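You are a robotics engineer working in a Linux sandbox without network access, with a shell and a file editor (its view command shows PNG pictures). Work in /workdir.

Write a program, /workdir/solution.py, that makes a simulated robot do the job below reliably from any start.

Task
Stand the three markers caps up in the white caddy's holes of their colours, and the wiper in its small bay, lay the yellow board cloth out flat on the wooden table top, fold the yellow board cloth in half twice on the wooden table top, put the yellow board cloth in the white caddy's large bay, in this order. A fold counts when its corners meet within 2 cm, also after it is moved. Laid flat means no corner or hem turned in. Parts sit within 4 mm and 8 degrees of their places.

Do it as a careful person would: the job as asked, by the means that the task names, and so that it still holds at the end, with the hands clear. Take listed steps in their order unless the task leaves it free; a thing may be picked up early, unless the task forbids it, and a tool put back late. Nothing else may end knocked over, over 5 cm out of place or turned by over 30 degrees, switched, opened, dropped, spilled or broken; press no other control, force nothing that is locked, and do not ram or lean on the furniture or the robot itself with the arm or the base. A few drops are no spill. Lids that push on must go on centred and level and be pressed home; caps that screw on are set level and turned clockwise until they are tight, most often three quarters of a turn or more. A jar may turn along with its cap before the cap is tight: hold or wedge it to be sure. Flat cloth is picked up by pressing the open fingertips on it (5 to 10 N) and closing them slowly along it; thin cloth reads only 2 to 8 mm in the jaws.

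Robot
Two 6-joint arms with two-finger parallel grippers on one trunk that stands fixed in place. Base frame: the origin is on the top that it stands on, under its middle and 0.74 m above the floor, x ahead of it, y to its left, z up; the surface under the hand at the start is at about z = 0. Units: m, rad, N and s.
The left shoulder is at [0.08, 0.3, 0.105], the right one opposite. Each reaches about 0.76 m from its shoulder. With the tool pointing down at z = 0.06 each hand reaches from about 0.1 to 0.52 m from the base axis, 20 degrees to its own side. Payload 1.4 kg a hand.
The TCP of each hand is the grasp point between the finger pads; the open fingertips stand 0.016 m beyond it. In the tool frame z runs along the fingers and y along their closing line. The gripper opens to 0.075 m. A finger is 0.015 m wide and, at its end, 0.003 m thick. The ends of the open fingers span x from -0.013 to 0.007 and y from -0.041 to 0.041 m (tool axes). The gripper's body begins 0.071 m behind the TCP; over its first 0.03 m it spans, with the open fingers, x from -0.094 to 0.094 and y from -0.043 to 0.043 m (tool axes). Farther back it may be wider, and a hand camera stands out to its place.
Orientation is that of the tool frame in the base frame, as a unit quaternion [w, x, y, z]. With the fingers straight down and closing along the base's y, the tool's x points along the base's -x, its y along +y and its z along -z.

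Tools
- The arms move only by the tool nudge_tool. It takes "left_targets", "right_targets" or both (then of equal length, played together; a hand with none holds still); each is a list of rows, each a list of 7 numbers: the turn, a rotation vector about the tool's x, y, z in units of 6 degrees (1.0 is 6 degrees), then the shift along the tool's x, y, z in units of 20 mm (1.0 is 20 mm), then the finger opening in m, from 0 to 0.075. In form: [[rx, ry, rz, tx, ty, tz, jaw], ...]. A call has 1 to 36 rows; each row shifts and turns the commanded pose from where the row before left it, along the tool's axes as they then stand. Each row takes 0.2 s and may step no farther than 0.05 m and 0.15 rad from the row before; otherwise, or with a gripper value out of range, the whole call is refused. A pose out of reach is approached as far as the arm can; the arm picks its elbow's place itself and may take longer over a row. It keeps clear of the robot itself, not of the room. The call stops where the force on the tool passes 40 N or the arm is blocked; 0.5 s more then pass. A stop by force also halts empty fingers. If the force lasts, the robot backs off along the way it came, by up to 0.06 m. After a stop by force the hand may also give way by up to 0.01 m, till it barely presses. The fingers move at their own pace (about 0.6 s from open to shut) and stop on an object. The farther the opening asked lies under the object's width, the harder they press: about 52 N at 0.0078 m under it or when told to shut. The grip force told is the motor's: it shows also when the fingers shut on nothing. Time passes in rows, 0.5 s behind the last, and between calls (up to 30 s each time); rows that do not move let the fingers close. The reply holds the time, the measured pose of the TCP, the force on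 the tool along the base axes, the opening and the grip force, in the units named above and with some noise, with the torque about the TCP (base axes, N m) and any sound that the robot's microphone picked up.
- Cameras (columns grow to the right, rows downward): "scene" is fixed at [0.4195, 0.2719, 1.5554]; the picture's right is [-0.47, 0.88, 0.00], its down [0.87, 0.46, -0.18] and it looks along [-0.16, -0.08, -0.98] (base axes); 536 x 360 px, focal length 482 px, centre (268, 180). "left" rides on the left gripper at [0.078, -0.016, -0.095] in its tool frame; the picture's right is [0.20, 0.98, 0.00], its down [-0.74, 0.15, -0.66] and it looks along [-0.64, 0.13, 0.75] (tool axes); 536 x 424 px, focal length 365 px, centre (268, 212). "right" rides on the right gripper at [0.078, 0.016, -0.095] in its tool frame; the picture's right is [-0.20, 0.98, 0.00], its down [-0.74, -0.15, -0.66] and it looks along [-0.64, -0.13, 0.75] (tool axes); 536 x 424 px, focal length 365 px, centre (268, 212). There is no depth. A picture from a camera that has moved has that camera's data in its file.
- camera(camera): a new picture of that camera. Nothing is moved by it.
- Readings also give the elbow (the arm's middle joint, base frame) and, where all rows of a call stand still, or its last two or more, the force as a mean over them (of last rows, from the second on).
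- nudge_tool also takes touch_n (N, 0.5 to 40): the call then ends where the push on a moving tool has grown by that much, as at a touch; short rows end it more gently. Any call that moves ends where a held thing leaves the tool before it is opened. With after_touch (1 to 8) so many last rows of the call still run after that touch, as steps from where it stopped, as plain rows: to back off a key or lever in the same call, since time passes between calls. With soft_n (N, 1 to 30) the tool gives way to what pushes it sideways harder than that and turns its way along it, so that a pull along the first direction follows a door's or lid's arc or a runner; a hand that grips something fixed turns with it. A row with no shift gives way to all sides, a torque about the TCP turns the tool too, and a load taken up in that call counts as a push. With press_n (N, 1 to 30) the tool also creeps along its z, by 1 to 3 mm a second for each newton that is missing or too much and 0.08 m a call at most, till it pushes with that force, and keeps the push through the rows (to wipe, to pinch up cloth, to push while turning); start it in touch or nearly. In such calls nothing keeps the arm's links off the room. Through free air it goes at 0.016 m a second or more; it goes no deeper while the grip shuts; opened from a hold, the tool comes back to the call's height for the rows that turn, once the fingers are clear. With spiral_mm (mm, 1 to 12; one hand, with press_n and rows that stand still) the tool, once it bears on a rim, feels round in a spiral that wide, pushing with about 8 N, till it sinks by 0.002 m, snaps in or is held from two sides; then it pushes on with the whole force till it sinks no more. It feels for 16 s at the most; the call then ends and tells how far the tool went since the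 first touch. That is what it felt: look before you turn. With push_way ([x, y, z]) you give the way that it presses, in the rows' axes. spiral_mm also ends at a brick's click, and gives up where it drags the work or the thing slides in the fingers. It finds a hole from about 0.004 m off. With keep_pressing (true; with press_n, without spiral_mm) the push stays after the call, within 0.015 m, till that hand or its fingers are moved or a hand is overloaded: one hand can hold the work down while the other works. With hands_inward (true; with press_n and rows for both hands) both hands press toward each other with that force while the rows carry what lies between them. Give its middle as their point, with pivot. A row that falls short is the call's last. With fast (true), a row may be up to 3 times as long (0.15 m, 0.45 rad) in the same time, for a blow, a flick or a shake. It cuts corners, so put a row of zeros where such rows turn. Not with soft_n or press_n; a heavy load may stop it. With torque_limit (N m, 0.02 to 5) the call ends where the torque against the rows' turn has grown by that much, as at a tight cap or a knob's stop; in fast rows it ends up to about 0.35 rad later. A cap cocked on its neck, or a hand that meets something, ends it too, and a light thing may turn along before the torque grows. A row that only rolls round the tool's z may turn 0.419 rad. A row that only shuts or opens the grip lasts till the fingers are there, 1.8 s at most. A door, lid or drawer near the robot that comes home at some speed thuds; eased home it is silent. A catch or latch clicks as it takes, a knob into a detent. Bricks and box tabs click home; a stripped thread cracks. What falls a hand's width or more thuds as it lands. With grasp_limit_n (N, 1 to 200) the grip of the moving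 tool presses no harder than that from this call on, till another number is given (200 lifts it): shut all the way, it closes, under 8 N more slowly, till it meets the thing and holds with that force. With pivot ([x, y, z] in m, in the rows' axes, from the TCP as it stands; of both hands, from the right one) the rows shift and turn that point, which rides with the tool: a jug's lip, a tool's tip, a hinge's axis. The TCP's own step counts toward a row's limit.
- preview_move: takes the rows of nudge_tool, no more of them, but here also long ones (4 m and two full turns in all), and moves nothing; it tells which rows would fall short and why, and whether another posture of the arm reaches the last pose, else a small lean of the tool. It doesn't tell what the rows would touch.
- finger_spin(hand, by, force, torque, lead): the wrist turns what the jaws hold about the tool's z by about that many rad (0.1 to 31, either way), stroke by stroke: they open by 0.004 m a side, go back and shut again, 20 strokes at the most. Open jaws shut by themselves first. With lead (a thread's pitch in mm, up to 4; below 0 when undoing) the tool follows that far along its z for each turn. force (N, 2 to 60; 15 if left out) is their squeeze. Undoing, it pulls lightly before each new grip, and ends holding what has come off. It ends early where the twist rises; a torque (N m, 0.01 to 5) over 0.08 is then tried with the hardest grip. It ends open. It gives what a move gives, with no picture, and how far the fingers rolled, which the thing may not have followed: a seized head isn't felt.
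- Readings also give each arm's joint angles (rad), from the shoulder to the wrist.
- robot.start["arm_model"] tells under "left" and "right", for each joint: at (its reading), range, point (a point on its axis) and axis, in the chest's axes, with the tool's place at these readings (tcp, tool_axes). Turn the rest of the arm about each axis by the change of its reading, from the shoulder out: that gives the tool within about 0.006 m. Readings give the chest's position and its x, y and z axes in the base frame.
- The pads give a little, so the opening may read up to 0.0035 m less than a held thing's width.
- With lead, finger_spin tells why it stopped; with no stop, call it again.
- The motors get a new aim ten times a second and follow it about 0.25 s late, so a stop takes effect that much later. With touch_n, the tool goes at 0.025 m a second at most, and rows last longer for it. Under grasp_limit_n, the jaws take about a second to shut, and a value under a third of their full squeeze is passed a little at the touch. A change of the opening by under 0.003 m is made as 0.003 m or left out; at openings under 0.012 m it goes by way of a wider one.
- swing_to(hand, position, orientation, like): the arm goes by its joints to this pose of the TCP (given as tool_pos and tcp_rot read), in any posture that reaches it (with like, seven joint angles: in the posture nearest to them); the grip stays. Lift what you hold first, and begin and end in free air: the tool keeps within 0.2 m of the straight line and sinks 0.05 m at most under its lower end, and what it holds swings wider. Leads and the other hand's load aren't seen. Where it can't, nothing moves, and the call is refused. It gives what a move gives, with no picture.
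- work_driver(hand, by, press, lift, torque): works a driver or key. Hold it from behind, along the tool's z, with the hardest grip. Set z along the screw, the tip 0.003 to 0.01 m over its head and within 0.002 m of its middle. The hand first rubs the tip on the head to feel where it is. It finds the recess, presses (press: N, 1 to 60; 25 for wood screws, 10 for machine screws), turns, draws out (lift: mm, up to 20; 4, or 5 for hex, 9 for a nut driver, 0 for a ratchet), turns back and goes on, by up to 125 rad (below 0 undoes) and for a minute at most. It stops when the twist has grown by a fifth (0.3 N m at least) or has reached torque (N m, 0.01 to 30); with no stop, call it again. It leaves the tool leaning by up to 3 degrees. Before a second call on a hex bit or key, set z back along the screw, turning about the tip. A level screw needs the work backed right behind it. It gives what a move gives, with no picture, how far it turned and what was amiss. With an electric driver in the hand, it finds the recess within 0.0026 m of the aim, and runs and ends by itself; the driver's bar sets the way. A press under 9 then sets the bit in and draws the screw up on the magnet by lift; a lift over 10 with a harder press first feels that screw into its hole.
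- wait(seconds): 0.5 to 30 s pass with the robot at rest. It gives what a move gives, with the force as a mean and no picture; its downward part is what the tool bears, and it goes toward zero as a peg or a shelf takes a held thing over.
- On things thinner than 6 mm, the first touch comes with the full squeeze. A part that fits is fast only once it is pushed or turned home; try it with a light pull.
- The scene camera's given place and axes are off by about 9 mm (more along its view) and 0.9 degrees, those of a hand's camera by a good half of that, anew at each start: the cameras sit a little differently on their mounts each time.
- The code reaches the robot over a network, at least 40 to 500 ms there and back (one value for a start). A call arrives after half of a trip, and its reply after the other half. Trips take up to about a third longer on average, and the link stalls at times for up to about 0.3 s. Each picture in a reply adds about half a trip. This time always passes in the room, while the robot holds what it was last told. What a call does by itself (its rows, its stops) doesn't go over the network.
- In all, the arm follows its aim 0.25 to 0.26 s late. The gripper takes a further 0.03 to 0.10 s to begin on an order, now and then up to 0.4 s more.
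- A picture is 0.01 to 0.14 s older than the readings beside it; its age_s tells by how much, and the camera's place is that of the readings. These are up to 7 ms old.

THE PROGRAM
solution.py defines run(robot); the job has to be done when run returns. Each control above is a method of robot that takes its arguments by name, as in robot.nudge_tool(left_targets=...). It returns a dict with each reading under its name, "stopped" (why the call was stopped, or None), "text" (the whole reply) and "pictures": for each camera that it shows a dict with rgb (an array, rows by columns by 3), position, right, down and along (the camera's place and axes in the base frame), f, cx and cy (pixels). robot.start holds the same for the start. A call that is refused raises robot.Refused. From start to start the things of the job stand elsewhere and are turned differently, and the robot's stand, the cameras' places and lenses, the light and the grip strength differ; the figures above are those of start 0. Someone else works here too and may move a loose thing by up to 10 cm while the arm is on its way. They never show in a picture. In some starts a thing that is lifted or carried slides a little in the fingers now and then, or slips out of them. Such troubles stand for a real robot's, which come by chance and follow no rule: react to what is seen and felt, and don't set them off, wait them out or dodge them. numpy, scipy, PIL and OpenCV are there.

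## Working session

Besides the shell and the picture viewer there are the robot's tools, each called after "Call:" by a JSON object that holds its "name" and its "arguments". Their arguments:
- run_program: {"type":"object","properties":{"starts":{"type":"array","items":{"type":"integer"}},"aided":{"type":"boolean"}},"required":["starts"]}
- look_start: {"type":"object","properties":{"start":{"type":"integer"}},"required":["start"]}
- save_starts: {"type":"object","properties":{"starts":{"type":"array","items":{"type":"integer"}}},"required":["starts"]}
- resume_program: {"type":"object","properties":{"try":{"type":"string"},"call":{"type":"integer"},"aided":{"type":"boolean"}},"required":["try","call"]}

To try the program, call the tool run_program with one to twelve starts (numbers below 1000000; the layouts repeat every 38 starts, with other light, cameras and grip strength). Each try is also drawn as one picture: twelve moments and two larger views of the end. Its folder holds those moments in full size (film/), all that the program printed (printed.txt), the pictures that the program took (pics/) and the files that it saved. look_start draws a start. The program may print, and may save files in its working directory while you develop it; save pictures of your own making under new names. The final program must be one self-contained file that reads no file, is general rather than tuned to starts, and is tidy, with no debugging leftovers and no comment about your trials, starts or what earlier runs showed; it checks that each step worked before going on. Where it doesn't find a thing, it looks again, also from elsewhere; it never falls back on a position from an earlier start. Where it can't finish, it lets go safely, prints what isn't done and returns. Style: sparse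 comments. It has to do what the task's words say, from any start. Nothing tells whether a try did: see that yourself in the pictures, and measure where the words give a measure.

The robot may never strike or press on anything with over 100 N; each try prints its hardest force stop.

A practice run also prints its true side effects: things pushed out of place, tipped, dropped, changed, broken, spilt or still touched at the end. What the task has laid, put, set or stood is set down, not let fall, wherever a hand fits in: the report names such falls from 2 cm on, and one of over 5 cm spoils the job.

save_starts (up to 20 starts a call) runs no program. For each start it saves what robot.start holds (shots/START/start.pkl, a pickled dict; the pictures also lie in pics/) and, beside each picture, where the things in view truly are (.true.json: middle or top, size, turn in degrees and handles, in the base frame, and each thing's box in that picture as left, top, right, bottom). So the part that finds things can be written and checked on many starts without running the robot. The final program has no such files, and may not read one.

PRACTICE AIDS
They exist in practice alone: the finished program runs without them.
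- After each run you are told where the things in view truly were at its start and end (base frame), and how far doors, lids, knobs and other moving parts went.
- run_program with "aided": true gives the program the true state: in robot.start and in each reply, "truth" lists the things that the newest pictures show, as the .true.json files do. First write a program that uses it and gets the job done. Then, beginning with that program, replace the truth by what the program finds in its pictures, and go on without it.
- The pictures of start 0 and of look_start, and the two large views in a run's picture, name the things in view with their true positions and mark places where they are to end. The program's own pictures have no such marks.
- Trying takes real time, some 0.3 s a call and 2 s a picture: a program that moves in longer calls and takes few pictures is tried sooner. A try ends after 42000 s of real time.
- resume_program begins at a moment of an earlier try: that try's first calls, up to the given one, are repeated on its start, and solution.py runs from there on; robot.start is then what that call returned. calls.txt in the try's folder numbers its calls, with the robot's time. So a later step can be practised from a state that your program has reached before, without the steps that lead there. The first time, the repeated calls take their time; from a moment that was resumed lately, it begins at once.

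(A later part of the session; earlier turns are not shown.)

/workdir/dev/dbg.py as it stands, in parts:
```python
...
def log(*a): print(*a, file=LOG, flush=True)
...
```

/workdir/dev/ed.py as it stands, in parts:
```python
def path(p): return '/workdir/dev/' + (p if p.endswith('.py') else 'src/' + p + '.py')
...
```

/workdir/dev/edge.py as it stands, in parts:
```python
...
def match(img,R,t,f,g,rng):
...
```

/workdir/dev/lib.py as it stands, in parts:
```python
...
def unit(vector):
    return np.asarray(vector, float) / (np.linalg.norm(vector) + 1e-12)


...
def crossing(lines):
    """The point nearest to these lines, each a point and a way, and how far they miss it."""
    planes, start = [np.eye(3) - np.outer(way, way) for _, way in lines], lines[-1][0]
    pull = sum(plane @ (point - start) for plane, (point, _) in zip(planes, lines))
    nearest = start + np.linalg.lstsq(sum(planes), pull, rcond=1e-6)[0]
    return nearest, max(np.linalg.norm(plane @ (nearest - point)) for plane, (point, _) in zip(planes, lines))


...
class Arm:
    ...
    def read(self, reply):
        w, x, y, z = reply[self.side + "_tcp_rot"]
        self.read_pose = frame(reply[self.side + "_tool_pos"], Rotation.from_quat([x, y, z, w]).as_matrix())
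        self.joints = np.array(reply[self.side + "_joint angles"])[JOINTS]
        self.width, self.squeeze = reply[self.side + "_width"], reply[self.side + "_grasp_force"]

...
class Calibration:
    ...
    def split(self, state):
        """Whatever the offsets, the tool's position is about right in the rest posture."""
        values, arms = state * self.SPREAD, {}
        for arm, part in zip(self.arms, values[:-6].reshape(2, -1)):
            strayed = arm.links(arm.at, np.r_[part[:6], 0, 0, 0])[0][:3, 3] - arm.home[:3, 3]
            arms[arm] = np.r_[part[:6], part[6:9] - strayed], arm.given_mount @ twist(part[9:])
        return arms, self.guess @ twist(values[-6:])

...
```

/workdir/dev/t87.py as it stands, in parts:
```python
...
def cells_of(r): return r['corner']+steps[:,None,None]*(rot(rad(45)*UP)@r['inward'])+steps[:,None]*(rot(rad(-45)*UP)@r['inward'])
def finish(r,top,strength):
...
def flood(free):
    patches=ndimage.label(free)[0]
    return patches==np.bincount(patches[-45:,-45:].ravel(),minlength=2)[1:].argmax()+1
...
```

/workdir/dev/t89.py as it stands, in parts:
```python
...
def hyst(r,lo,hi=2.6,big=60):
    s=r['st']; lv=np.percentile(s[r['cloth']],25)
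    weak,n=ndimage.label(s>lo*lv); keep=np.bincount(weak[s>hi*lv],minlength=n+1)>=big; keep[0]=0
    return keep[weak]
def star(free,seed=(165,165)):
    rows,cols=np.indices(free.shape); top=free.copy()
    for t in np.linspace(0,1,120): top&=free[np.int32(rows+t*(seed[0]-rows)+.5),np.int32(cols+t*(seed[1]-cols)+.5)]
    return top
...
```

```bash
cd /workdir; for r in 076 078 079 080 084 087; do ls -d runs/${r}_* 2>/dev/null | wc -l; python3 - <<EOF
import glob,re,collections
c=collections.Counter(); calls=0; dep=collections.Counter()
for d in glob.glob('runs/${r}_*'):
    try: L=open(d+'/log.txt').read().splitlines()
    except: continue
    for l in L:
        if l.startswith('== '): c[l.split()[1]]+=1
        if l.startswith('SCOOP'): s=eval(l[6:]); dep[s['kind'],s['depth']]+=1
    n=[int(l.split()[0]) for l in L if re.match(r'\d+ t\d',l)]
    if n: calls+=n[-1]-n[0]
print('$r',calls,{k:c[k] for k in ('unfurl','spread','lay','smooth','fold_once','fold_again','stow','set_down')},dep.most_common(4))
EOF
done
```

```text
1
076 340 {'unfurl': 0, 'spread': 0, 'lay': 0, 'smooth': 0, 'fold_once': 0, 'fold_again': 0, 'stow': 0, 'set_down': 0} []
1
078 413 {'unfurl': 1, 'spread': 1, 'lay': 1, 'smooth': 0, 'fold_once': 0, 'fold_again': 0, 'stow': 1, 'set_down': 0} [(('unfurl', 18), 1), (('unfurl', 21), 1)]
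1
079 371 {'unfurl': 1, 'spread': 1, 'lay': 1, 'smooth': 0, 'fold_once': 0, 'fold_again': 0, 'stow': 0, 'set_down': 0} [(('unfurl', 18), 1), (('unfurl', 21), 1)]
12
080 14497 {'unfurl': 98, 'spread': 275, 'lay': 258, 'smooth': 134, 'fold_once': 27, 'fold_again': 19, 'stow': 3, 'set_down': 40} [(('spread', 21), 348), (('unfurl', 21), 85), (('unfurl', 28), 72), (('fold_once', 16), 54)]
12
084 16519 {'unfurl': 111, 'spread': 271, 'lay': 251, 'smooth': 103, 'fold_once': 42, 'fold_again': 23, 'stow': 13, 'set_down': 51} [(('spread', 16), 320), (('unfurl', 16), 94), (('fold_once', 16), 84), (('unfurl', 28), 72)]
12
087 16463 {'unfurl': 118, 'spread': 254, 'lay': 220, 'smooth': 101, 'fold_once': 40, 'fold_again': 26, 'stow': 17, 'set_down': 73} [(('spread', 16), 264), (('unfurl', 16), 95), (('unfurl', 28), 85), (('fold_once', 16), 80)]
```

```bash
cd /workdir && cat dev/src/g_parts.py; python3 dev/t85.py 087 | cut -c1-220 | head -40
```

```text
MARKER_GRIP, MARKER_LEAN, WIPER_LEAN, WIPER_ROLL = 0.097, rad(20), rad(14), rad(6.5)
FEELING = np.array([(0, 0, 0), (1, -2, 0), (-1.5, 1, 0), (2, 0.5, 0), (-1, -2.5, 0), (0, 2.5, 0), (2.5, -3, 0)]) / 1000
SIDEWAYS = np.array([-0.7, 0.5, 1.5, 1.0, 0.4, 1.3])


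def marker_grasp(marker, along=MARKER_GRIP, flip=0.0, lean=MARKER_LEAN):
    return marker @ pointing([along, 0, MARKER_RADIUS], np.pi + flip, lean)


def upright(foot, held, yaw):
    """The tool pose, pointing along yaw, that stands the held marker on this spot."""
    axes = pointing(foot, yaw + np.pi, MARKER_LEAN - np.pi / 2)[:3, :3]
    tilt = np.cross(axes @ held[:3, 0], UP)
    axes = rot(unit(tilt) * np.arcsin(np.linalg.norm(tilt))) @ axes
    return frame(foot - axes @ held[:3, 3], axes)


def wiper_grasp(wiper):
    return wiper @ pointing([-0.01, 0, 0.031], 0.0, WIPER_LEAN)


def above(pose, *heights):
    return [shifted(pose, height * UP) for height in heights]


class Parts:
    """Puts the markers and the wiper into the caddy with the left hand."""

    def __init__(self, bench):
        self.bench, self.body, self.arm = bench, bench.body, bench.left
        self.taken_at, self.aims = None, cycle(FEELING)

    def lower(self, goal, force=6):
        """Goes to the goal unless something is in the way; tells how far above it the tool stopped."""
        self.body.go(self.arm, goal, speed=0.04, touch_n=force)
        return self.arm.position[2] - goal[2, 3]

    def take(self, grasp, width):
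        self.body.settle(self.arm, shifted(grasp, 0.02 * UP), 0.002, 2)
        if self.lower(grasp) > 0.006:
            raise Setback("something is in the way")
        self.body.grip({self.arm: 0.0})
        self.taken_at = self.arm.pose
        if abs(self.arm.width - width) > 0.0045:
            raise Setback("the grip missed")

    def release(self, jaw):
        self.body.grip({self.arm: min(jaw, JAW_OPEN)})
        self.arm.load, self.taken_at = np.zeros((0, 3)), None

    def put_back(self):
        """Sets whatever is still held down where it came from."""
        arm = self.arm
        if self.taken_at is not None and arm.width > 0.008:
            with suppress(Setback):
                if distance(arm.position, self.taken_at[:3, 3]) > 0.02:
                    self.body.travel({arm: shifted(self.taken_at, 0.05 * UP)})
                    self.lower(self.taken_at)
        self.release(max(arm.width + 0.018, 0.036))

    def repeat(self, name, move, is_done):
        for _ in range(10):
            try:
                move()
                if is_done():
                    return
            except Setback:
                self.put_back()
            self.bench.views = []
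            self.bench.look()
        raise Failed(f"the {name} could not be put in its place")

    def find_marker(self, colour):
        bench = self.bench
        marker = bench.search(f"{colour} marker", lambda view: rough_marker(view, colour, bench.caddy), [colour])
        self.arm.jaw = JAW_OPEN
        view = bench.look_over(self.arm, apply(marker, [MARKER_LENGTH / 2, 0, 0]), back=0.06)
        return lying(partial(rough_marker, view, colour, bench.caddy), partial(fit_marker, view, colour))

    def take_marker(self, colour, marker, *how):
        """Returns the marker's pose in the hand."""
        arm = self.arm
        arm.jaw = 0.036
        self.body.go(arm, *above(marker_grasp(marker, *how), 0.07, 0.028))
        fit = fit_marker(self.bench.look(arm), colour, marker, NEARBY)
        if fit.share < 0.55:
            raise Setback("the marker has moved")
        self.take(marker_grasp(fit.pose, *how), 2 * MARKER_RADIUS)
        held = inverse(arm.pose) @ fit.pose
        axis = unit(held[:3, 0] * [1, 0, 1])
        arm.load = held[None, :3, 3]
        return frame(held[:3, 3] * [1, 0, 1], np.c_[axis, [0, 1, 0], np.cross(axis, [0, 1, 0])])

    def free_places(self):
        """Poses on the bare table in which a marker is easy to take, the roomiest first."""
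        self.bench.look()
        room = np.float32(ndimage.distance_transform_edt(top_view(self.bench.views[:2], ["wood"], 0.0)[0] > 0.5) * TABLE.step)
        axis = np.outer(np.linspace(0, MARKER_LENGTH, 8), [1, 0, 0])
        places = [flat_frame(*(self.arm.base + reach * heading(angle) + MARKER_GRIP * heading(angle + turn))[:2], angle + turn + np.pi, MARKER_RADIUS)
                  for turn in rad([0, 35, -35, 75, -75]) for angle in rad(np.arange(20, -61, -10)) for reach in (0.25, 0.29)]
        return sorted(places, key=lambda place: -min(sample(room, TABLE.to_cells(apply(place, axis))).min(), 0.04))

    def move_marker(self, colour, marker):
        """Lays a marker that lies awkwardly down again where it is easy to take."""
        arm, places = self.arm, self.free_places()
        for lean, along, flip in product(rad([0, 15, -15, 30]), (0.067, 0.04, 0.1, 0.02), (0, np.pi)):
            if self.body.allows(arm, above(marker_grasp(marker, along, flip, lean), 0.07, 0.0)):
                goals = (marker_grasp(place, along, flip, lean) for place in places)
                goal = next((goal for goal in goals if arm.solve(shifted(goal, 0.05 * UP), margin=0.1) is not None), None)
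                if goal is not None:
                    self.take_marker(colour, marker, along, flip, lean)
                    self.taken_at = goal
                    self.put_back()
                    self.bench.look_over(arm, goal[:3, 3])
                    return
        raise Setback("the marker cannot be reached")

    def pick_marker(self, colour):
        marker = self.find_marker(colour)
        if not self.body.allows(self.arm, above(marker_grasp(marker), 0.07, 0.0)):
            self.move_marker(colour, marker)
            marker = self.find_marker(colour)
        return self.take_marker(colour, marker)

    def hole_approach(self, hole, held):
        """The way to point, and the joint readings over the hole, that leave the wrist the most room."""
        arm, options = self.arm, []
        square = bearing(self.bench.caddy[:3, 0])
        seed = SIDEWAYS + np.eye(6)[0] * bearing(hole - arm.base) * arm.axes[0, 2]
        for turn in rad(np.arange(-24, 49, 4)):
            ends = [arm.solve(upright(at_height(hole, z), held, square + turn), seed) for z in (0.11, 0.0, BLOCK_TOP + 0.025)]
            if all(joints is not None for joints in ends):
                room = min(np.minimum(ends - arm.limits[:, 0], arm.limits[:, 1] - ends).min(), 0.4)
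                options.append((room - 0.4 * abs(turn), square + turn, ends[-1]))
        if not options:
            raise Setback("a hole is out of reach")
        return max(options, key=lambda option: option[0])[1:]

    def insert_marker(self, colour, held):
        bench, arm = self.bench, self.arm
        hole = HOLES[bench.hole_colours.index(colour)]
        yaw, joints = self.hole_approach(apply(bench.caddy, hole), held)
        self.body.travel({arm: joints})
        for _ in range(8):
            view = bench.look(arm)
            fit, caddy = held_marker(view, colour, held), bench.caddy_in(view)
            if arm.width < 0.012 or caddy is None:
                break
            held, mouth = fit.pose, apply(caddy, hole)
            arm.load = held[None, :3, 3]
            goal = upright(mouth + UP * 0.007, held, yaw)
            if self.body.miss(arm, goal) > 0.0017 or abs(arm.position[2] - goal[2, 3]) > 0.005:
                self.body.settle(arm, goal)
            elif self.lower(shifted(goal, -UP * (BLOCK_TOP + 0.005)), 5) > 0.012:
                self.body.go(arm, shifted(goal, UP * 0.008), speed=0.06)
            else:
                self.release(0.046)
                self.body.posts.append(at_height(mouth, MARKER_LENGTH + BAY_FLOOR))
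                self.body.go(arm, shifted(arm.pose, UP * 0.07))
                return
        raise Setback("the marker did not go in")

    def caddy_views(self, point):
        """Views of a point of the caddy: from where the hand is, then from two places before it."""
        yield self.bench.look(self.arm)
        self.arm.jaw = JAW_OPEN
        for turn in (0.0, -0.5):
            way = bearing(apply(self.bench.caddy, point) - self.arm.base) + turn
            yield self.bench.look_over(self.arm, apply(self.bench.caddy, point) - 0.13 * heading(way), way)

    def marker_stands(self, colour):
        foot = at_height(HOLES[self.bench.hole_colours.index(colour)], BAY_FLOOR)
        for view in self.caddy_views(foot):
            guess = self.bench.caddy @ frame(foot, rot([0, -np.pi / 2, 0]))
            fit = fit_marker(view, colour, guess, [0, 0.05, 0.05, 0.003, 0.005, 0.005])
            if fit.count >= 20 and sample(view.likeness(colour), view.camera.project(apply(fit.pose, [[CAP_MIDDLE, 0, 0]]))) > 0.5:
                return True
        return False

    def stand_marker(self, colour):
        self.repeat(f"{colour} marker", lambda: self.insert_marker(colour, self.pick_marker(colour)), lambda: self.marker_stands(colour))

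    def pick_wiper(self):
        """Returns the wiper's pose in the hand."""
        bench, arm = self.bench, self.arm
        wiper = bench.search("wiper", rough_wiper, ["orange"])
        arm.jaw = JAW_OPEN
        out = bearing(wiper[:3, 3] - arm.base)
        view = bench.look_over(arm, wiper[:3, 3], out + wrap(bearing(wiper[:3, 0]) - out, np.pi))
        wiper = lying(partial(rough_wiper, view), partial(fit_wiper, view))
        wiper = wiper @ flat_frame(0, 0, np.pi * (wiper[:3, 0] @ heading(out) < 0))
        arm.jaw = 0.057
        self.body.go(arm, shifted(wiper_grasp(wiper), 0.03 * UP))
        fit = fit_wiper(bench.look(arm), wiper, NEARBY)
        if fit.share < 0.55:
            raise Setback("the wiper has moved")
        self.take(wiper_grasp(fit.pose), 2 * WIPER_HALF[1] - 0.002)
        held = inverse(arm.pose) @ fit.pose
        arm.load = apply(held, [[-WIPER_HALF[0], 0, 0], [WIPER_HALF[0], 0, 0]])
        return frame(held[:3, 3] * [1, 0, 1], pointing(UP, 0, WIPER_LEAN)[:3, :3].T)

    def seat_wiper(self, held):
        """The wiper goes in slightly rolled, which keeps the hand off the markers."""
        bench, arm, caddy = self.bench, self.arm, self.bench.caddy
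        out = bearing(apply(caddy, SMALL_BAY) - arm.base) - bearing(caddy[:3, 0])
        seat, aim = frame(SMALL_BAY + 0.001 * UP, rot([0, WIPER_ROLL, 0]) @ rot(np.sign(wrap(out)) * np.pi / 2 * UP)), next(self.aims)

        def over(height, aside=0.0):
            return caddy @ shifted(seat, aim + [aside, 0, height]) @ inverse(held)

        self.body.go(arm, arm.within_reach(shifted(arm.pose, 0.06 * UP), arm.joints), arm.within_reach(over(0.05, 0.06)))
        self.body.go(arm, over(0.032, 0.006), speed=0.1)
        for attempt in range(16):
            view = bench.look(arm)
            if arm.width < 0.03:
                break
            held = fit_wiper(view, held, [0.01, 0.08, 0.01, 0.008, 0.002, 0.004], view.tool_camera).pose
            seen = bench.caddy_in(view)
            caddy = caddy if seen is None else seen
            goal = over(0.017)
            if self.body.miss(arm, goal) > (0.0016, 0.0026)[attempt % 3 == 2] or abs(arm.position[2] - goal[2, 3]) > 0.005:
                self.body.settle(arm, goal, 0.0013, 2)
            elif self.lower(over(-0.003)) > 0.008:
                aim = next(self.aims)
                self.body.go(arm, over(0.025), speed=0.06)
            else:
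                self.release(arm.width + 0.009)
                self.press_home(over(WIPER_TOP - apply(inverse(held), FINGERTIP)[2]))
                self.body.go(arm, arm.within_reach(over(0.04, 0.05)))
                return
        raise Setback("the wiper did not go in")

    def press_home(self, touch):
        """Feels for the wiper's back with the fingertips, and rubs it to and fro if it stands proud."""
        arm = self.arm
        self.body.go(arm, shifted(touch, 0.016 * UP), speed=0.05)
        self.body.grip({arm: 0.024})
        if self.lower(shifted(touch, -0.002 * UP), 5) > 0.006:
            self.body.play({arm: [arm.read_pose @ frame([0, 0.005 * k, 0], np.eye(3)) for k in (1, 2, 1, 0, -1, -2, -1, 0)]}, press_n=4)
        is_proud = arm.position[2] - touch[2, 3] > 0.004
        self.body.go(arm, shifted(arm.pose, 0.03 * UP), speed=0.08)
        if is_proud:
            raise Setback("the wiper stands proud")

    def wiper_sits(self):
        for view in self.caddy_views(SMALL_BAY):
            caddy = self.bench.caddy_in(view)
            if caddy is not None:
                seat = caddy @ flat_frame(*SMALL_BAY[:2], np.pi / 2, BAY_FLOOR)
                fit = fit_wiper(view, seat, [0.05, 0.05, 0.05, 0.004, 0.004, 0.004])
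                if fit.count >= 20 and distance(fit.pose[:3, 3], seat[:3, 3]) < 0.007:
                    return True
        return False

    def stow_wiper(self):
        self.repeat("wiper", lambda: self.seat_wiper(self.pick_wiper()), self.wiper_sits)
087_start130 looks 5 IN(-73 -1 1 t6 d1 1 z40)
087_start131 looks 2 IN(-71 0 0 t6 d-3 0 z40)
087_start132 looks 11 (-73 2 0 t6 d1 1 z49) (-72 -1 0 t6 d0 -3 z51) (-72 1 0 t6 d1 6 z48) (-71 1 1 t7 d-1 -4 z52) IN(-72 -1 0 t7 d-2 -2 z40)
087_start133 looks 2 IN(-73 0 0 t7 d1 0 z37)
087_start134 looks 7 (-71 -4 0 t6 d-0 0 z52) (-73 -4 1 t7 d2 0 z53) IN(-74 -1 1 t6 d1 1 z42)
087_start135 looks 2 IN(-72 -1 1 t6 d-0 2 z42)
087_start136 looks 2 IN(-73 -2 0 t6 d1 2 z39)
087_start137 looks 24 (-73 -4 0 t7 d-0 1 z49) (-76 0 0 t7 d-1 0 z44) (-77 2 0 t6 d3 5 z46) (-74 -4 1 t6 d-0 0 z52) IN(-73 1 0 t6 d-1 0 z40)
087_start138 looks 3 IN(-72 0 1 t6 d-2 -1 z40)
087_start139 looks 54 (-72 1 0 t6 d-1 2 z47) (-69 -2 0 t6 d-2 -3 z49) (-73 1 0 t6 d-0 1 z47) (-69 0 0 t6 d-1 -1 z49) (-70 -3 0 t7 d-3 -1 z49) (-69 -3 0 t6 d-3 -2 z50) (-69 1 0 t6 d-2 -1 z49) (-70 -1 0 t6 d-3 -3 z49) (-72
087_start140 looks 2 IN(-72 -2 1 t6 d1 2 z39)
087_start141 looks 67 (-70 -1 0 t6 d-1 1 z50) (-69 -2 0 t6 d-1 1 z50) (-72 3 0 t6 d-1 0 z49) (-69 0 0 t6 d-2 1 z50) (-71 -3 0 t6 d-3 -2 z50) (-70 2 0 t6 d-3 0 z50) (-67 -2 0 t6 d-1 -1 z50) (-71 0 0 t6 d-3 -1 z52) (-72 2 
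```

```bash
cd /workdir && cat dev/t85.py; python3 dev/t85.py 087 | grep "139\|141\|137" | fold -w 230; python3 dev/t85.py 086 | cut -c1-400; for s in 139 141; do grep -c "== seat_wiper" runs/087_start$s/log.txt; grep -A45 "== seat_wiper" runs/087_start$s/log.txt | cut -c1-170 | head -48; done
```

```text
# wiper: true place at each look that was followed by a descent
import pickle,glob,sys,re,numpy as np
sys.path.insert(0,'dev'); sys.path.insert(0,'.')
import solution as S
class U(pickle.Unpickler):
    def find_class(s,m,n):
        try: return super().find_class(m,n)
        except Exception: return getattr(S,n)
for d in sorted(sum([glob.glob(f'runs/{r}_start*') for r in sys.argv[1].split(',')],[])):
    V=U(open(d+'/views.pkl','rb')).load(); L=open(d+'/log.txt').read().split('\n')
    calls={int(l.split()[0]):l for l in L if re.match(r'\d+ t',l)}
    out=[]; looks=0
    for v in V:
        T={t['name']:t for t in v['truth'] or []}; w=T.get('orange board wiper')
        if v['side']!='left' or not w or 'white caddy' not in T or w['centre'][1]<.63 or w['centre'][2]<.027: continue
        l=calls.get(v['n']+1,''); looks+=1
        if 'touch_n' in l:
            o=(np.array(w['centre'])-T['white caddy']['centre'])*1000
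            p=list(map(float,re.search(r'\[(.*?)\]',l)[1].split())); ok=' g0' in calls.get(v['n']+2,''); q=(v['camera']@np.linalg.inv(v['mount']))[:3,3]*1000
            out.append('%s(%.0f %.0f %d t%d d%.0f %.0f z%.0f)'%('IN' if ok else '',o[0],o[1],w['yaw']%180-90,w['tilt'],p[0]-q[0],p[1]-q[1],p[2]))
    print(d[-12:],'looks',looks,*out)
087_start137 looks 24 (-73 -4 0 t7 d-0 1 z49) (-76 0 0 t7 d-1 0 z44) (-77 2 0 t6 d3 5 z46) (-74 -4 1 t6 d-0 0 z52) IN(-73 1 0 t6 d-1 0 z40)
087_start139 looks 54 (-72 1 0 t6 d-1 2 z47) (-69 -2 0 t6 d-2 -3 z49) (-73 1 0 t6 d-0 1 z47) (-69 0 0 t6 d-1 -1 z49) (-70 -3 0 t7 d-3 -1 z49) (-69 -3 0 t6 d-3 -2 z50) (-69 1 0 t6 d-2 -1 z49) (-70 -1 0 t6 d-3 -3 z49) (-72 1 0 t7 d-
1 6 z47) (-69 1 0 t6 d-2 -1 z49) (-70 -3 0 t7 d-1 -1 z49) (-70 3 0 t6 d-1 -2 z49) (-69 -4 0 t7 d-0 2 z49) (-69 -1 0 t6 d-3 -2 z50) (-71 1 0 t6 d-3 1 z49) (-67 0 0 t7 d-2 -1 z50) (-72 0 0 t6 d-1 -2 z50) (-72 3 0 t6 d-1 2 z47) (-69 
-2 0 t6 d-1 -2 z50) (-70 -3 0 t6 d-2 -1 z48) IN(-74 3 1 t7 d-0 -3 z39)
087_start141 looks 67 (-70 -1 0 t6 d-1 1 z50) (-69 -2 0 t6 d-1 1 z50) (-72 3 0 t6 d-1 0 z49) (-69 0 0 t6 d-2 1 z50) (-71 -3 0 t6 d-3 -2 z50) (-70 2 0 t6 d-3 0 z50) (-67 -2 0 t6 d-1 -1 z50) (-71 0 0 t6 d-3 -1 z52) (-72 2 0 t7 d-1 2
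 z50) (-68 0 0 t6 d-3 -1 z52) (-71 -3 0 t7 d-1 1 z53) (-70 2 0 t6 d-1 2 z52) (-67 -4 0 t6 d-3 -0 z52) (-71 1 0 t6 d-3 -1 z52) (-68 -2 0 t6 d-3 -3 z52) (-73 2 0 t6 d-1 1 z51) (-72 -2 0 t6 d-2 -2 z52) (-71 3 0 t7 d-3 2 z51) (-69 -2 
1 t6 d-2 -1 z52) (-70 0 0 t6 d-2 -3 z52) (-72 0 0 t7 d-3 1 z44) (-68 0 0 t6 d-1 0 z48) (-71 -2 1 t6 d-2 0 z44) (-69 2 0 t6 d-1 -1 z49) (-67 -2 0 t6 d-2 -1 z48) (-70 0 0 t6 d-0 -2 z48) IN(-71 2 1 t6 d-3 -1 z38)
086_start118 looks 11 (-75 -2 0 t6 d2 2 z46) (-74 0 0 t6 d-1 0 z46) (-73 -4 0 t6 d-1 -1 z51) (-74 2 0 t7 d2 5 z50) IN(-74 -1 0 t6 d1 2 z39)
086_start119 looks 4 IN(-72 1 0 t6 d1 2 z38)
086_start120 looks 111 (-75 1 0 t6 d1 -1 z44) (-77 2 0 t6 d4 6 z47) (-75 1 0 t6 d0 -2 z44) (-77 5 0 t6 d5 5 z47) (-73 3 0 t7 d1 -1 z48) (-77 0 0 t6 d0 -1 z45) (-75 2 1 t6 d3 5 z46) (-76 1 0 t6 d1 -3 z43) (-75 6 0 t6 d2 1 z47) (-73 2 0 t6 d3 4 z46) (-78 0 1 t6 d1 -2 z48) (-75 2 0 t6 d4 3 z51) (-77 3 0 t6 d4 5 z50) (-75 5 0 t6 d4 4 z46) (-72 2 0 t6 d2 2 z47) (-76 0 0 t6 d0 -2 z44) (-76 1 0 t6 d1 -2 
086_start121 looks 6 (-74 2 0 t6 d2 3 z47) (-75 2 0 t6 d4 6 z47) IN(-73 -2 0 t6 d-2 0 z39)
086_start122 looks 3 IN(-71 1 0 t6 d-3 -1 z37)
086_start123 looks 48 (-73 3 0 t6 d1 5 z49) (-74 4 0 t6 d3 3 z49) (-74 1 1 t7 d0 -2 z46) (-74 6 0 t6 d2 2 z49) (-73 2 0 t6 d2 2 z50) (-76 2 0 t6 d0 2 z51) (-75 5 1 t6 d2 0 z52) (-75 1 0 t6 d3 1 z51) (-74 6 0 t6 d3 1 z51) (-72 3 0 t6 d1 0 z53) (-77 3 0 t6 d3 -1 z52) (-72 2 0 t6 d1 2 z52) (-75 4 0 t6 d3 4 z51) (-74 6 0 t6 d1 -1 z50) (-71 3 0 t6 d1 1 z49) (-76 1 0 t6 d1 -2 z46) (-73 2 0 t6 d2 2 z49) 
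086_start124 looks 2 IN(-74 -1 1 t7 d-1 2 z38)
086_start125 looks 3 IN(-71 1 0 t6 d-4 0 z42)
086_start126 looks 22 (-75 2 0 t7 d3 4 z50) (-76 1 0 t6 d4 6 z50) (-75 -1 0 t6 d2 -1 z48) (-76 6 0 t6 d5 5 z50) (-71 1 0 t6 d1 3 z50) (-76 0 0 t6 d-0 -2 z48) (-75 2 1 t6 d3 4 z48) IN(-74 -1 1 t6 d2 -0 z38)
086_start127 looks 12 (-75 -1 0 t7 d1 2 z44) (-76 0 0 t6 d4 6 z47) (-76 -2 0 t6 d1 0 z48) (-75 3 0 t6 d3 7 z46) IN(-75 1 1 t6 d3 2 z38)
086_start128 looks 13 (-75 1 0 t6 d2 2 z47) (-76 1 0 t6 d3 5 z46) (-76 -1 1 t6 d2 -1 z44) (-74 4 0 t6 d2 3 z46) IN(-72 1 0 t6 d-1 -0 z37)
086_start129 looks 3 IN(-74 -1 0 t6 d-0 2 z38)
4
== seat_wiper call 108 02:58:50
109 t181.0 l15 [293.3 652.9  86.7] w41.0 g58 f-2 roll6.6   
110 t182.4 l4 [240.4 658.4  67.6] w41.0 g58 f0 roll7.2   
111 camera left
   fit 111 wiper_edges 0.97 63 [-1.9  0.7 31.5] [   0.6 -165.4   -0.3]
   fit 111 caddy_edges 0.74 76 [301.3 668.9   1.8] [0.7 0.3 0.3]
   miss 7.3 dz 12.8
112 t183.8 l3 [237.4 657.   68.1] w41.0 g58 f-0 roll6.8   
113 t185.4 l5 [234.1 657.4  59.8] w41.0 g58 f-1 roll6.7   
   miss 1.3 dz 5.1
114 t187.0 l5 [231.7 658.1  55.4] w41.0 g57 f1 roll7.0   
   miss 1.7 dz 0.7
115 camera left
   fit 115 wiper_edges 0.98 64 [-1.1  0.2 30.1] [   0.1 -164.6   -0.2]
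   fit 115 caddy_edges 0.71 69 [301.6 668.8   1.8] [0.7 0.3 0.3]
   miss 2.2 dz 1.8
116 t188.8 l5 [233.8 659.   53.6] w41.0 g58 f0 roll6.7   
   miss 1.8 dz 0.0
117 t190.4 l5 [232.  659.6  54.2] w41.0 g58 f-1 roll7.1   
   miss 1.6 dz 0.6
118 camera left
   fit 118 wiper_edges 0.98 64 [-1.1  0.3 30.2] [   0.2 -164.7   -0.2]
   fit 118 caddy_edges 0.75 74 [301.5 668.7   1.6] [0.7 0.3 0.2]
   miss 1.7 dz 0.7
119 t192.1 l4 [232.4 661.7  46.8] w41.0 g58 f-0 roll7.0 {'touch_n': 6} stopped in row 4 (left hand): the force on the tool changed by as much 
120 t193.3 l3 [231.1 654.3  55.2] w41.0 g58 f-3 roll7.4   
121 camera left
   fit 121 wiper_edges 0.98 63 [-0.9  0.1 29.9] [   0.1 -164.6   -0.1]
   fit 121 caddy_edges 0.73 71 [301.9 668.7   2.3] [0.8 0.3 0.2]
   miss 4.6 dz 1.3
122 t195.1 l5 [235.2 657.3  61.9] w41.0 g58 f0 roll5.9   
   miss 2.1 dz 8.0
123 t196.7 l5 [232.8 656.7  52.2] w41.0 g58 f-0 roll6.9   
   miss 1.1 dz -1.6
124 camera left
   fit 124 wiper_edges 0.97 63 [-1.   0.2 30.1] [   0.1 -164.7   -0.2]
   fit 124 caddy_edges 0.72 69 [303.3 667.8   1.6] [0.6 0.3 0. ]
   miss 2.6 dz -1.1
125 t198.5 l5 [237.2 656.4  52.6] w41.0 g59 f-0 roll7.5   
   miss 2.4 dz -0.7
126 t200.1 l5 [236.1 655.2  53.4] w41.0 g57 f0 roll7.0   
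   miss 1.2 dz 0.1
127 camera left
   fit 127 wiper_edges 0.95 62 [-1.8  0.6 31.3] [   0.5 -165.3   -0.5]
   fit 127 caddy_edges 0.78 74 [301.3 669.    1.8] [0.7 0.3 0.3]
   miss 3.0 dz -1.1
--
== seat_wiper call 172 03:00:07
5
== seat_wiper call 95 02:58:46
96 t182.8 l12 [291.6 652.   86.6] w41.2 g60 f-3 roll7.2   
97 t184.4 l4 [233.2 653.4  68.3] w41.2 g59 f0 roll7.7   
98 camera left
   fit 98 wiper_edges 0.89 59 [-2.5  0.6 32.8] [  -0.1 -165.3    0.4]
   fit 98 caddy_edges 0.67 55 [297.4 666.8   1.4] [0.7 0.7 0.8]
   miss 4.3 dz 12.5
99 t186.2 l3 [233.6 654.9  67.7] w41.2 g59 f0 roll6.7   
100 t188.0 l5 [230.8 654.8  61.4] w41.2 g59 f0 roll6.8   
   miss 2.0 dz 5.6
101 t189.8 l5 [230.  653.9  55.2] w41.2 g59 f-2 roll7.0   
   miss 1.0 dz -0.6
102 camera left
   fit 102 wiper_edges 0.89 59 [-2.6  0.6 32.8] [  -0.  -165.4    0.5]
   fit 102 caddy_edges 0.56 40 [297.5 667.    0.7] [0.5 0.7 1. ]
   miss 1.1 dz -0.1
103 t191.9 l4 [230.8 655.2  49.7] w41.2 g59 f0 roll6.7 {'touch_n': 6} stopped in row 4 (left hand): the force on the tool changed by as much 
104 t193.3 l3 [228.7 650.8  56.2] w41.2 g59 f-2 roll7.1   
105 camera left
   fit 105 wiper_edges 0.89 59 [-2.6  0.6 32.9] [  -0.  -165.4    0.5]
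   fit 105 caddy_edges 0.60 46 [297.6 666.5   1.1] [0.6 0.6 1. ]
   miss 2.7 dz 0.6
106 t195.5 l5 [231.5 654.2  64.4] w41.2 g59 f0 roll6.1   
   miss 3.2 dz 8.8
107 t197.3 l5 [229.3 652.1  55. ] w41.2 g60 f1 roll6.7   
   miss 1.6 dz -0.6
108 camera left
   fit 108 wiper_edges 0.89 59 [-2.6  0.6 32.9] [   0.  -165.5    0.5]
   fit 108 caddy_edges 0.50 37 [296.3 667.9  -0.6] [0.8 0.5 0.4]
   fit 108 caddy_edges 0.50 37 [296.3 667.9  -0.6] [0.8 0.5 0.4]
   fit 108 caddy_edges 0.67 50 [299.2 666.7   0.7] [0.2 0.6 1.2]
   miss 3.1 dz -0.3
109 t199.7 l5 [232.5 651.   55.6] w41.2 g59 f1 roll7.1   
   miss 1.6 dz 0.3
110 t201.4 l5 [232.2 653.2  56.3] w41.2 g59 f0 roll6.8   
   miss 1.0 dz 1.0
111 camera left
   fit 111 wiper_edges 0.89 59 [-2.6  0.6 32.8] [  -0.  -165.4    0.6]
   fit 111 caddy_edges 0.66 48 [297.4 666.7   0.9] [0.6 0.7 0.8]
   miss 2.5 dz 0.9
112 t203.7 l5 [231.1 652.1  54.7] w41.2 g59 f0 roll7.0   
   miss 0.9 dz -0.7
113 camera left
   fit 113 wiper_edges 0.89 59 [-2.6  0.6 32.9] [   0.  -165.4    0.6]
   fit 113 caddy_edges 0.65 46 [297.4 667.2   0.6] [0.5 0.7 1.1]
   miss 0.9 dz -0.5
--
== seat_wiper call 158 03:00:13
```

```bash
cd /workdir; grep -l spiral dev/*.py | head; cat dev/exp_p.py; grep -n "SMALL_BAY\|WIPER_\|BAY_HALF\|CADDY_HALF\|BLOCK_TOP" dev/src/d_things.py
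```

```text
dev/exp_w1.py
def only_look(self): self.bench.look_over(self.left, apply(self.bench.caddy, SMALL_BAY) - 0.13 * heading(1.1), 1.1); self.bench.look()
Cloth.put_away = only_look
run = guarded(run)
4:RIM_TOP, DECK_TOP, BLOCK_TOP, BAY_FLOOR = 0.0264, 0.0151, 0.05, 0.005
5:CADDY_HALF = np.array([0.153, 0.097])
6:LARGE_BAY, BAY_HALF = np.array([0.0565, 0.0, BAY_FLOOR]), 0.093
7:SMALL_BAY = np.array([-0.0728, 0.0, BAY_FLOOR])
8:HOLES, RING_RADIUS = np.array([[-0.1308, y, BLOCK_TOP] for y in (-0.06, 0.0, 0.06)]), 0.0175
12:    [(-0.153, -0.097, 0), (-0.1085, 0.097, BLOCK_TOP)], [(-0.1033, -0.097, 0), (-0.096, 0.097, DECK_TOP)],
21:WIPER_HALF = np.array([0.056, 0.021])
22:WIPER_TOP, FELT_TOP, WIPER_ROUNDING = 0.0286, 0.0046, 0.003
42:             + rectangle(-0.153, -0.1085, 0.097, BLOCK_TOP) + rectangle(-0.096, -0.0513, 0.0575, DECK_TOP)
87:    middle = np.array([0, 0, (WIPER_TOP + FELT_TOP) / 2])
88:    half = np.r_[WIPER_HALF, (WIPER_TOP - FELT_TOP) / 2] - WIPER_ROUNDING
94:                if ((eye - centre) @ first > WIPER_ROUNDING) != ((eye - centre) @ second > WIPER_ROUNDING):
96:                    out *= WIPER_ROUNDING * np.sign(out @ (first + second))
104:    for blob in view.blobs(colour, BLOCK_TOP, 1e-4, 6e-3):
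```

```bash
cd /workdir && cat dev/src/d_things.py | head -150
```

```text
# The caddy's frame: origin under its middle, x from the holes toward the large bay.
RIM_TOP, DECK_TOP, BLOCK_TOP, BAY_FLOOR = 0.0264, 0.0151, 0.05, 0.005
CADDY_HALF = np.array([0.153, 0.097])
LARGE_BAY, BAY_HALF = np.array([0.0565, 0.0, BAY_FLOOR]), 0.093
SMALL_BAY = np.array([-0.0728, 0.0, BAY_FLOOR])
HOLES, RING_RADIUS = np.array([[-0.1308, y, BLOCK_TOP] for y in (-0.06, 0.0, 0.06)]), 0.0175
CADDY_SOLIDS = np.array([
    [(-0.04, -0.097, 0), (0.153, -0.0932, RIM_TOP)], [(-0.04, 0.0932, 0), (0.153, 0.097, RIM_TOP)],
    [(-0.04, -0.097, 0), (-0.036, 0.097, RIM_TOP)], [(0.148, -0.097, 0), (0.153, 0.097, RIM_TOP)],
    [(-0.153, -0.097, 0), (-0.1085, 0.097, BLOCK_TOP)], [(-0.1033, -0.097, 0), (-0.096, 0.097, DECK_TOP)],
    [(-0.1033, -0.097, 0), (-0.04, -0.0575, DECK_TOP)], [(-0.1033, 0.0575, 0), (-0.04, 0.097, DECK_TOP)]])

# A marker's frame: origin at its foot, x toward its cap.
MARKER_LENGTH, MARKER_RADIUS, TOP_RADIUS = 0.134, 0.0092, 0.0066
BAND_FROM, BAND_TO, CAP_FROM, TAPER_FROM = 0.0315, 0.05, 0.088, 0.122
CAP_MIDDLE, BAND_MIDDLE = (CAP_FROM + MARKER_LENGTH) / 2, (BAND_FROM + BAND_TO) / 2

# The wiper's frame: origin under its middle, x along it.
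WIPER_HALF = np.array([0.056, 0.021])
WIPER_TOP, FELT_TOP, WIPER_ROUNDING = 0.0286, 0.0046, 0.003

FREE = [0.08] * 3 + [0.03] * 3
CALIBRATED = [0.015] * 3 + [0.01] * 3
NEARBY = [0.02, 0.03, 0.1, 0.01, 0.01, 0.003]
ON_TABLE = [0.002, 0.002, 0.2, 0.02, 0.02, 0.001]
ON_SOMETHING = [0.15, 0.15, 0.2, 0.02, 0.02, 0.008]


def rectangle(x0, x1, y, z):
    corners = [(x0, -y, z), (x1, -y, z), (x1, y, z), (x0, y, z)]
    return list(zip(corners, corners[1:] + corners[:1]))


def ring_edges(eye=None):
    return joined(arc(hole, RING_RADIUS, *np.eye(3)[:2], np.arange(24) * np.pi / 12) for hole in HOLES)


def caddy_edges(eye):
    lines = (rectangle(-0.04, 0.153, 0.097, RIM_TOP) + rectangle(-0.036, 0.148, 0.0932, RIM_TOP)[1::2]
             + rectangle(-0.153, -0.1085, 0.097, BLOCK_TOP) + rectangle(-0.096, -0.0513, 0.0575, DECK_TOP)
             + [rectangle(-0.1033, -0.04, 0.097, DECK_TOP)[k] for k in (0, 2, 3)])
    points, tangents = joined([segments(lines, 0.008), ring_edges()])
    crossings = (CADDY_SOLIDS[None] + [[3e-4], [-3e-4]] - points[:, None, None]) / (eye - points + 1e-9)[:, None, None]
    enter, leave = crossings.min(2).max(2), crossings.max(2).min(2)
    seen = ~((enter < leave) & (leave > 0) & (enter < 1)).any(1)
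    return points[seen], tangents[seen]


def marker_axes(eye):
    facing = unit(eye * [0, 1, 1])
    return np.array([1.0, 0, 0]), facing, np.cross([1.0, 0, 0], facing)


def marker_edges(eye):
    axis, facing, side = marker_axes(eye)
    grazing = np.arccos(min(MARKER_RADIUS / np.linalg.norm(eye[1:]), 1.0))
    lines = []
    for sign in (-1, 1):
        out = MARKER_RADIUS * (np.cos(grazing) * facing + sign * np.sin(grazing) * side)
        lines.append((axis * 0.006 + out, axis * TAPER_FROM + out))
    near = np.linspace(-0.75, 0.75, 15) * grazing
    circles = [arc(axis * s, MARKER_RADIUS, facing, side, near) for s in (BAND_FROM, BAND_TO, CAP_FROM)]
    circles.append(arc(axis * 0.001, MARKER_RADIUS - 0.0007, facing, side, near))
    top = np.linspace(-1.2, 1.2, 15) + (np.pi if eye[0] > MARKER_LENGTH else 0)
    return joined([segments(lines, 0.005), *circles, arc(axis * MARKER_LENGTH, TOP_RADIUS, facing, side, top)])


def marker_paint(eye):
    """Points on and beside a marker, +1 where it is coloured and -1 where it is not."""
    axis, facing, side = marker_axes(eye)
    along = np.arange(0.004, MARKER_LENGTH, 0.004)
    painted = np.where(((along > BAND_FROM) & (along < BAND_TO)) | (along > CAP_FROM), 1.0, -1.0)
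    parts = [(np.outer(along, axis) + MARKER_RADIUS * (np.cos(a) * facing + np.sin(a) * side), painted) for a in (-0.7, 0, 0.7)]
    cap = np.outer(along[along > CAP_FROM], axis)
    parts += [(cap + sign * side * (MARKER_RADIUS + 0.002), -np.ones(len(cap))) for sign in (-1, 1)]
    beyond = np.pi if eye[0] > MARKER_LENGTH else 0
    for radius, gap, label in ((TOP_RADIUS - 0.002, -0.001, 1), (TOP_RADIUS + 0.002, 0.001, -1)):
        points = arc(axis * (MARKER_LENGTH + gap), radius, facing, side, np.linspace(-1, 1, 9) + beyond)[0]
        parts.append((points, np.full(9, label)))
    return joined(parts)


def wiper_edges(eye):
    """The outline of the wiper's orange shell, a box with rounded edges."""
    middle = np.array([0, 0, (WIPER_TOP + FELT_TOP) / 2])
    half = np.r_[WIPER_HALF, (WIPER_TOP - FELT_TOP) / 2] - WIPER_ROUNDING
    lines = []
    for k, axis in enumerate(np.eye(3)):
        for first in np.eye(3)[(k + 1) % 3] * [[1], [-1]]:
            for second in np.eye(3)[(k + 2) % 3] * [[1], [-1]]:
                centre = middle + (first + second) * half
                if ((eye - centre) @ first > WIPER_ROUNDING) != ((eye - centre) @ second > WIPER_ROUNDING):
                    out = unit(np.cross(axis, eye - centre))
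                    out *= WIPER_ROUNDING * np.sign(out @ (first + second))
                    lines.append((centre + out - axis * half, centre + out + axis * half))
    return segments(lines, 0.003)


def find_rings(view, colour):
    """The middles of the patches of a colour that lie on white. From afar their holes may not show."""
    white, likeness, found = view.likeness("white"), view.likeness(colour), []
    for blob in view.blobs(colour, BLOCK_TOP, 1e-4, 6e-3):
        middle = view.camera.project(blob.centre)
        spokes = blob.pixels - middle
        around = middle + 1.1 * spokes + 1.5 * spokes / (np.linalg.norm(spokes, axis=1, keepdims=True) + 1e-9)
        hollow = sample(likeness, middle + 0.85 * spokes).mean() - sample(likeness, middle + 0.2 * spokes).mean()
        if not blob.cut and np.mean(sample(white, around) > 0.4) > (0.25 if hollow > 0.1 else 0.75):
            found.append(blob.centre)
    return found


def rough_caddy(view):
    """The caddy's pose and the colours of its holes from its row of three rings, or None."""
    row, least = None, 0.03
    for trio in product(*([(colour, ring) for ring in find_rings(view, colour)] for colour in COLOURS)):
        for k in range(3):
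            a, b, c = trio[k - 1][1], trio[k][1], trio[k - 2][1]
            misfit = 2 * distance((a + c) / 2, b) + 0.7 * abs(distance(a, c) - 0.12)
            if misfit < least:
                row, least = [trio[k - 1], trio[k], trio[k - 2]], misfit
    if row is None:
        return None
    white, options = view.likeness("white") * view.clear, []
    for rings in (row, row[::-1]):
        yaw = bearing(rings[2][1] - rings[0][1]) - np.pi / 2
        pose = flat_frame(*(rings[1][1] - HOLES[1, 0] * heading(yaw))[:2], yaw)
        inside = [(x, y, 0.01) for x in np.linspace(-0.09, 0.12, 12) for y in np.linspace(-0.07, 0.07, 8)]
        options.append((sample(white, view.camera.project(apply(pose, inside))).mean(), pose, [r[0] for r in rings]))
    return max(options, key=lambda option: option[0])[1:]


def caddy_at_rings(view, guess, colours):
    """The guess, moved onto those of its rings that are in sight."""
    pairs = []
    for colour, hole in zip(colours, apply(guess, HOLES)):
        rings = sorted(find_rings(view, colour), key=lambda ring: distance(ring, hole))
        if rings and distance(rings[0], hole) < 0.13:
            pairs.append((hole, rings[0]))
    if not pairs:
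        return guess
    holes, rings = np.transpose(pairs, (1, 0, 2))
    turn = bearing(rings[-1] - rings[0]) - bearing(holes[-1] - holes[0])
    return frame(at_height(rings.mean(0), 0), rot(turn * UP)) @ shifted(guess, -at_height(holes.mean(0), 0))


def fit_caddy(view, guess, search=False, spread=FREE):
    """The caddy as this view sees it. With search, the guess is only good at the rings."""
    sights = [(view, view.camera)]
```

```bash
cd /workdir && df -h . | tail -1; du -sh runs/087_start130 runs/087_start130/* | sort -h | tail -4; cat > dev/t92.py <<'EOF'
# stereo height of the top corner from the two bay views
import sys; sys.path.insert(0,'dev'); from t89 import *
def tip(r):
    finish(r,flood(ndimage.binary_opening(r['clear']&star(~(hyst(r,2.5)&r['clear'])),iterations=3)),r['st'])
    c=cells_of(r); top=r['top']; p=c[top]; s=p@r['inward']; t=p[s<s.min()+0.0015].mean(0)
    patches=ndimage.label(r['cloth']|top)[0]; p=c[patches==patches[top][0]]; s=p@r['inward']; return t,p[s<s.min()+0.0015].mean(0)
S=[r for r in R if r['tag']=='stow']
for a,b in zip(S,S[1:]):
    if a['name'].split('/')[0]==b['name'].split('/')[0] and int(b['name'].split('/')[1])-int(a['name'].split('/')[1])==2:
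        (ta,oa),(tb,ob)=tip(a),tip(b)
        X,m=crossing([(a['eye'],unit(ta-a['eye'])),(b['eye'],unit(tb-b['eye']))]); O,m2=crossing([(a['eye'],unit(oa-a['eye'])),(b['eye'],unit(ob-b['eye']))])
        ra,rb=unit(a['corner']-a['eye']),unit(b['corner']-b['eye'])
        print(a['name'],'angle %.0f elev %.0f %.0f'%(np.degrees(np.arccos(ra@rb)),np.degrees(np.arcsin(-ra[2])),np.degrees(np.arcsin(-rb[2]))),'top z %.0f outer z %.0f'%(X[2]*1000,O[2]*1000),'true z',np.sort((a['C'][:,2]*1000).astype(int)),'true %.0f'%a['true'],'est %.0f %.0f'%(a['est'],b['est']))
EOF
python3 dev/t92.py
```

```text
/dev/vda        252G   13G   69G  16% /
151M	runs/087_start130
83114/370 angle 11 elev 58 61 top z 11 outer z 4 true z [ 6  8  8 12] true 7 est 9 8
84123/1652 angle 14 elev 61 60 top z 20 outer z 12 true z [ 7  9 11 14] true 15 est 14 14
84124/703 angle 12 elev 59 60 top z 17 outer z 8 true z [6 7 8 9] true 14 est 8 8
84125/1194 angle 14 elev 56 61 top z 9 outer z 7 true z [ 6  6 11 14] true 15 est 10 10
84127/1245 angle 12 elev 60 59 top z 11 outer z 10 true z [ 6  8  8 11] true 14 est 10 9
84128/946 angle 14 elev 60 62 top z 16 outer z 12 true z [ 6 11 13 14] true 9 est 8 11
85114/376 angle 10 elev 59 59 top z 10 outer z 6 true z [ 6  8  9 12] true 8 est 9 9
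87130/1354 angle 12 elev 57 57 top z 23 outer z 14 true z [ 6  7 14 20] true 15 est 12 13
87131/775 angle 14 elev 59 57 top z 20 outer z 16 true z [ 6  9 11 13] true 9 est 8 8
87131/1225 angle 15 elev 60 57 top z 20 outer z 13 true z [ 7  8 10 14] true 11 est 12 11
87136/725 angle 10 elev 58 60 top z 16 outer z 8 true z [ 6  8 12 14] true 45 est 10 10
87137/530 angle 11 elev 59 60 top z 16 outer z 8 true z [ 6  8  9 13] true 7 est 8 8
87138/526 angle 12 elev 57 59 top z 10 outer z 3 true z [ 6  7  7 10] true 8 est 10 11
87138/841 angle 11 elev 57 58 top z 10 outer z 4 true z [ 6  7  7 15] true 9 est 10 11
87138/1082 angle 11 elev 57 60 top z 10 outer z 7 true z [ 6  9 10 13] true 9 est 9 10
87138/1394 angle 11 elev 57 59 top z 15 outer z 7 true z [ 6  8 17 18] true 14 est 16 12
87139/1333 angle 15 elev 59 57 top z 25 outer z 8 true z [ 7  8 11 20] true 14 est 14 17
87140/376 angle 11 elev 60 60 top z 16 outer z 12 true z [ 7  8 10 13] true 10 est 8 8
87140/780 angle 11 elev 56 59 top z 16 outer z 11 true z [ 6  8 11 15] true 9 est 12 12
87140/1090 angle 12 elev 59 58 top z 12 outer z 11 true z [ 8  9 11 12] true 9 est 8 8
87140/1375 angle 13 elev 59 60 top z 14 outer z 10 true z [ 6  8  9 13] true 9 est 8 7
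87141/1093 angle 10 elev 61 62 top z 22 outer z 11 true z [ 7  8 15 27] true 20 est 15 15
```

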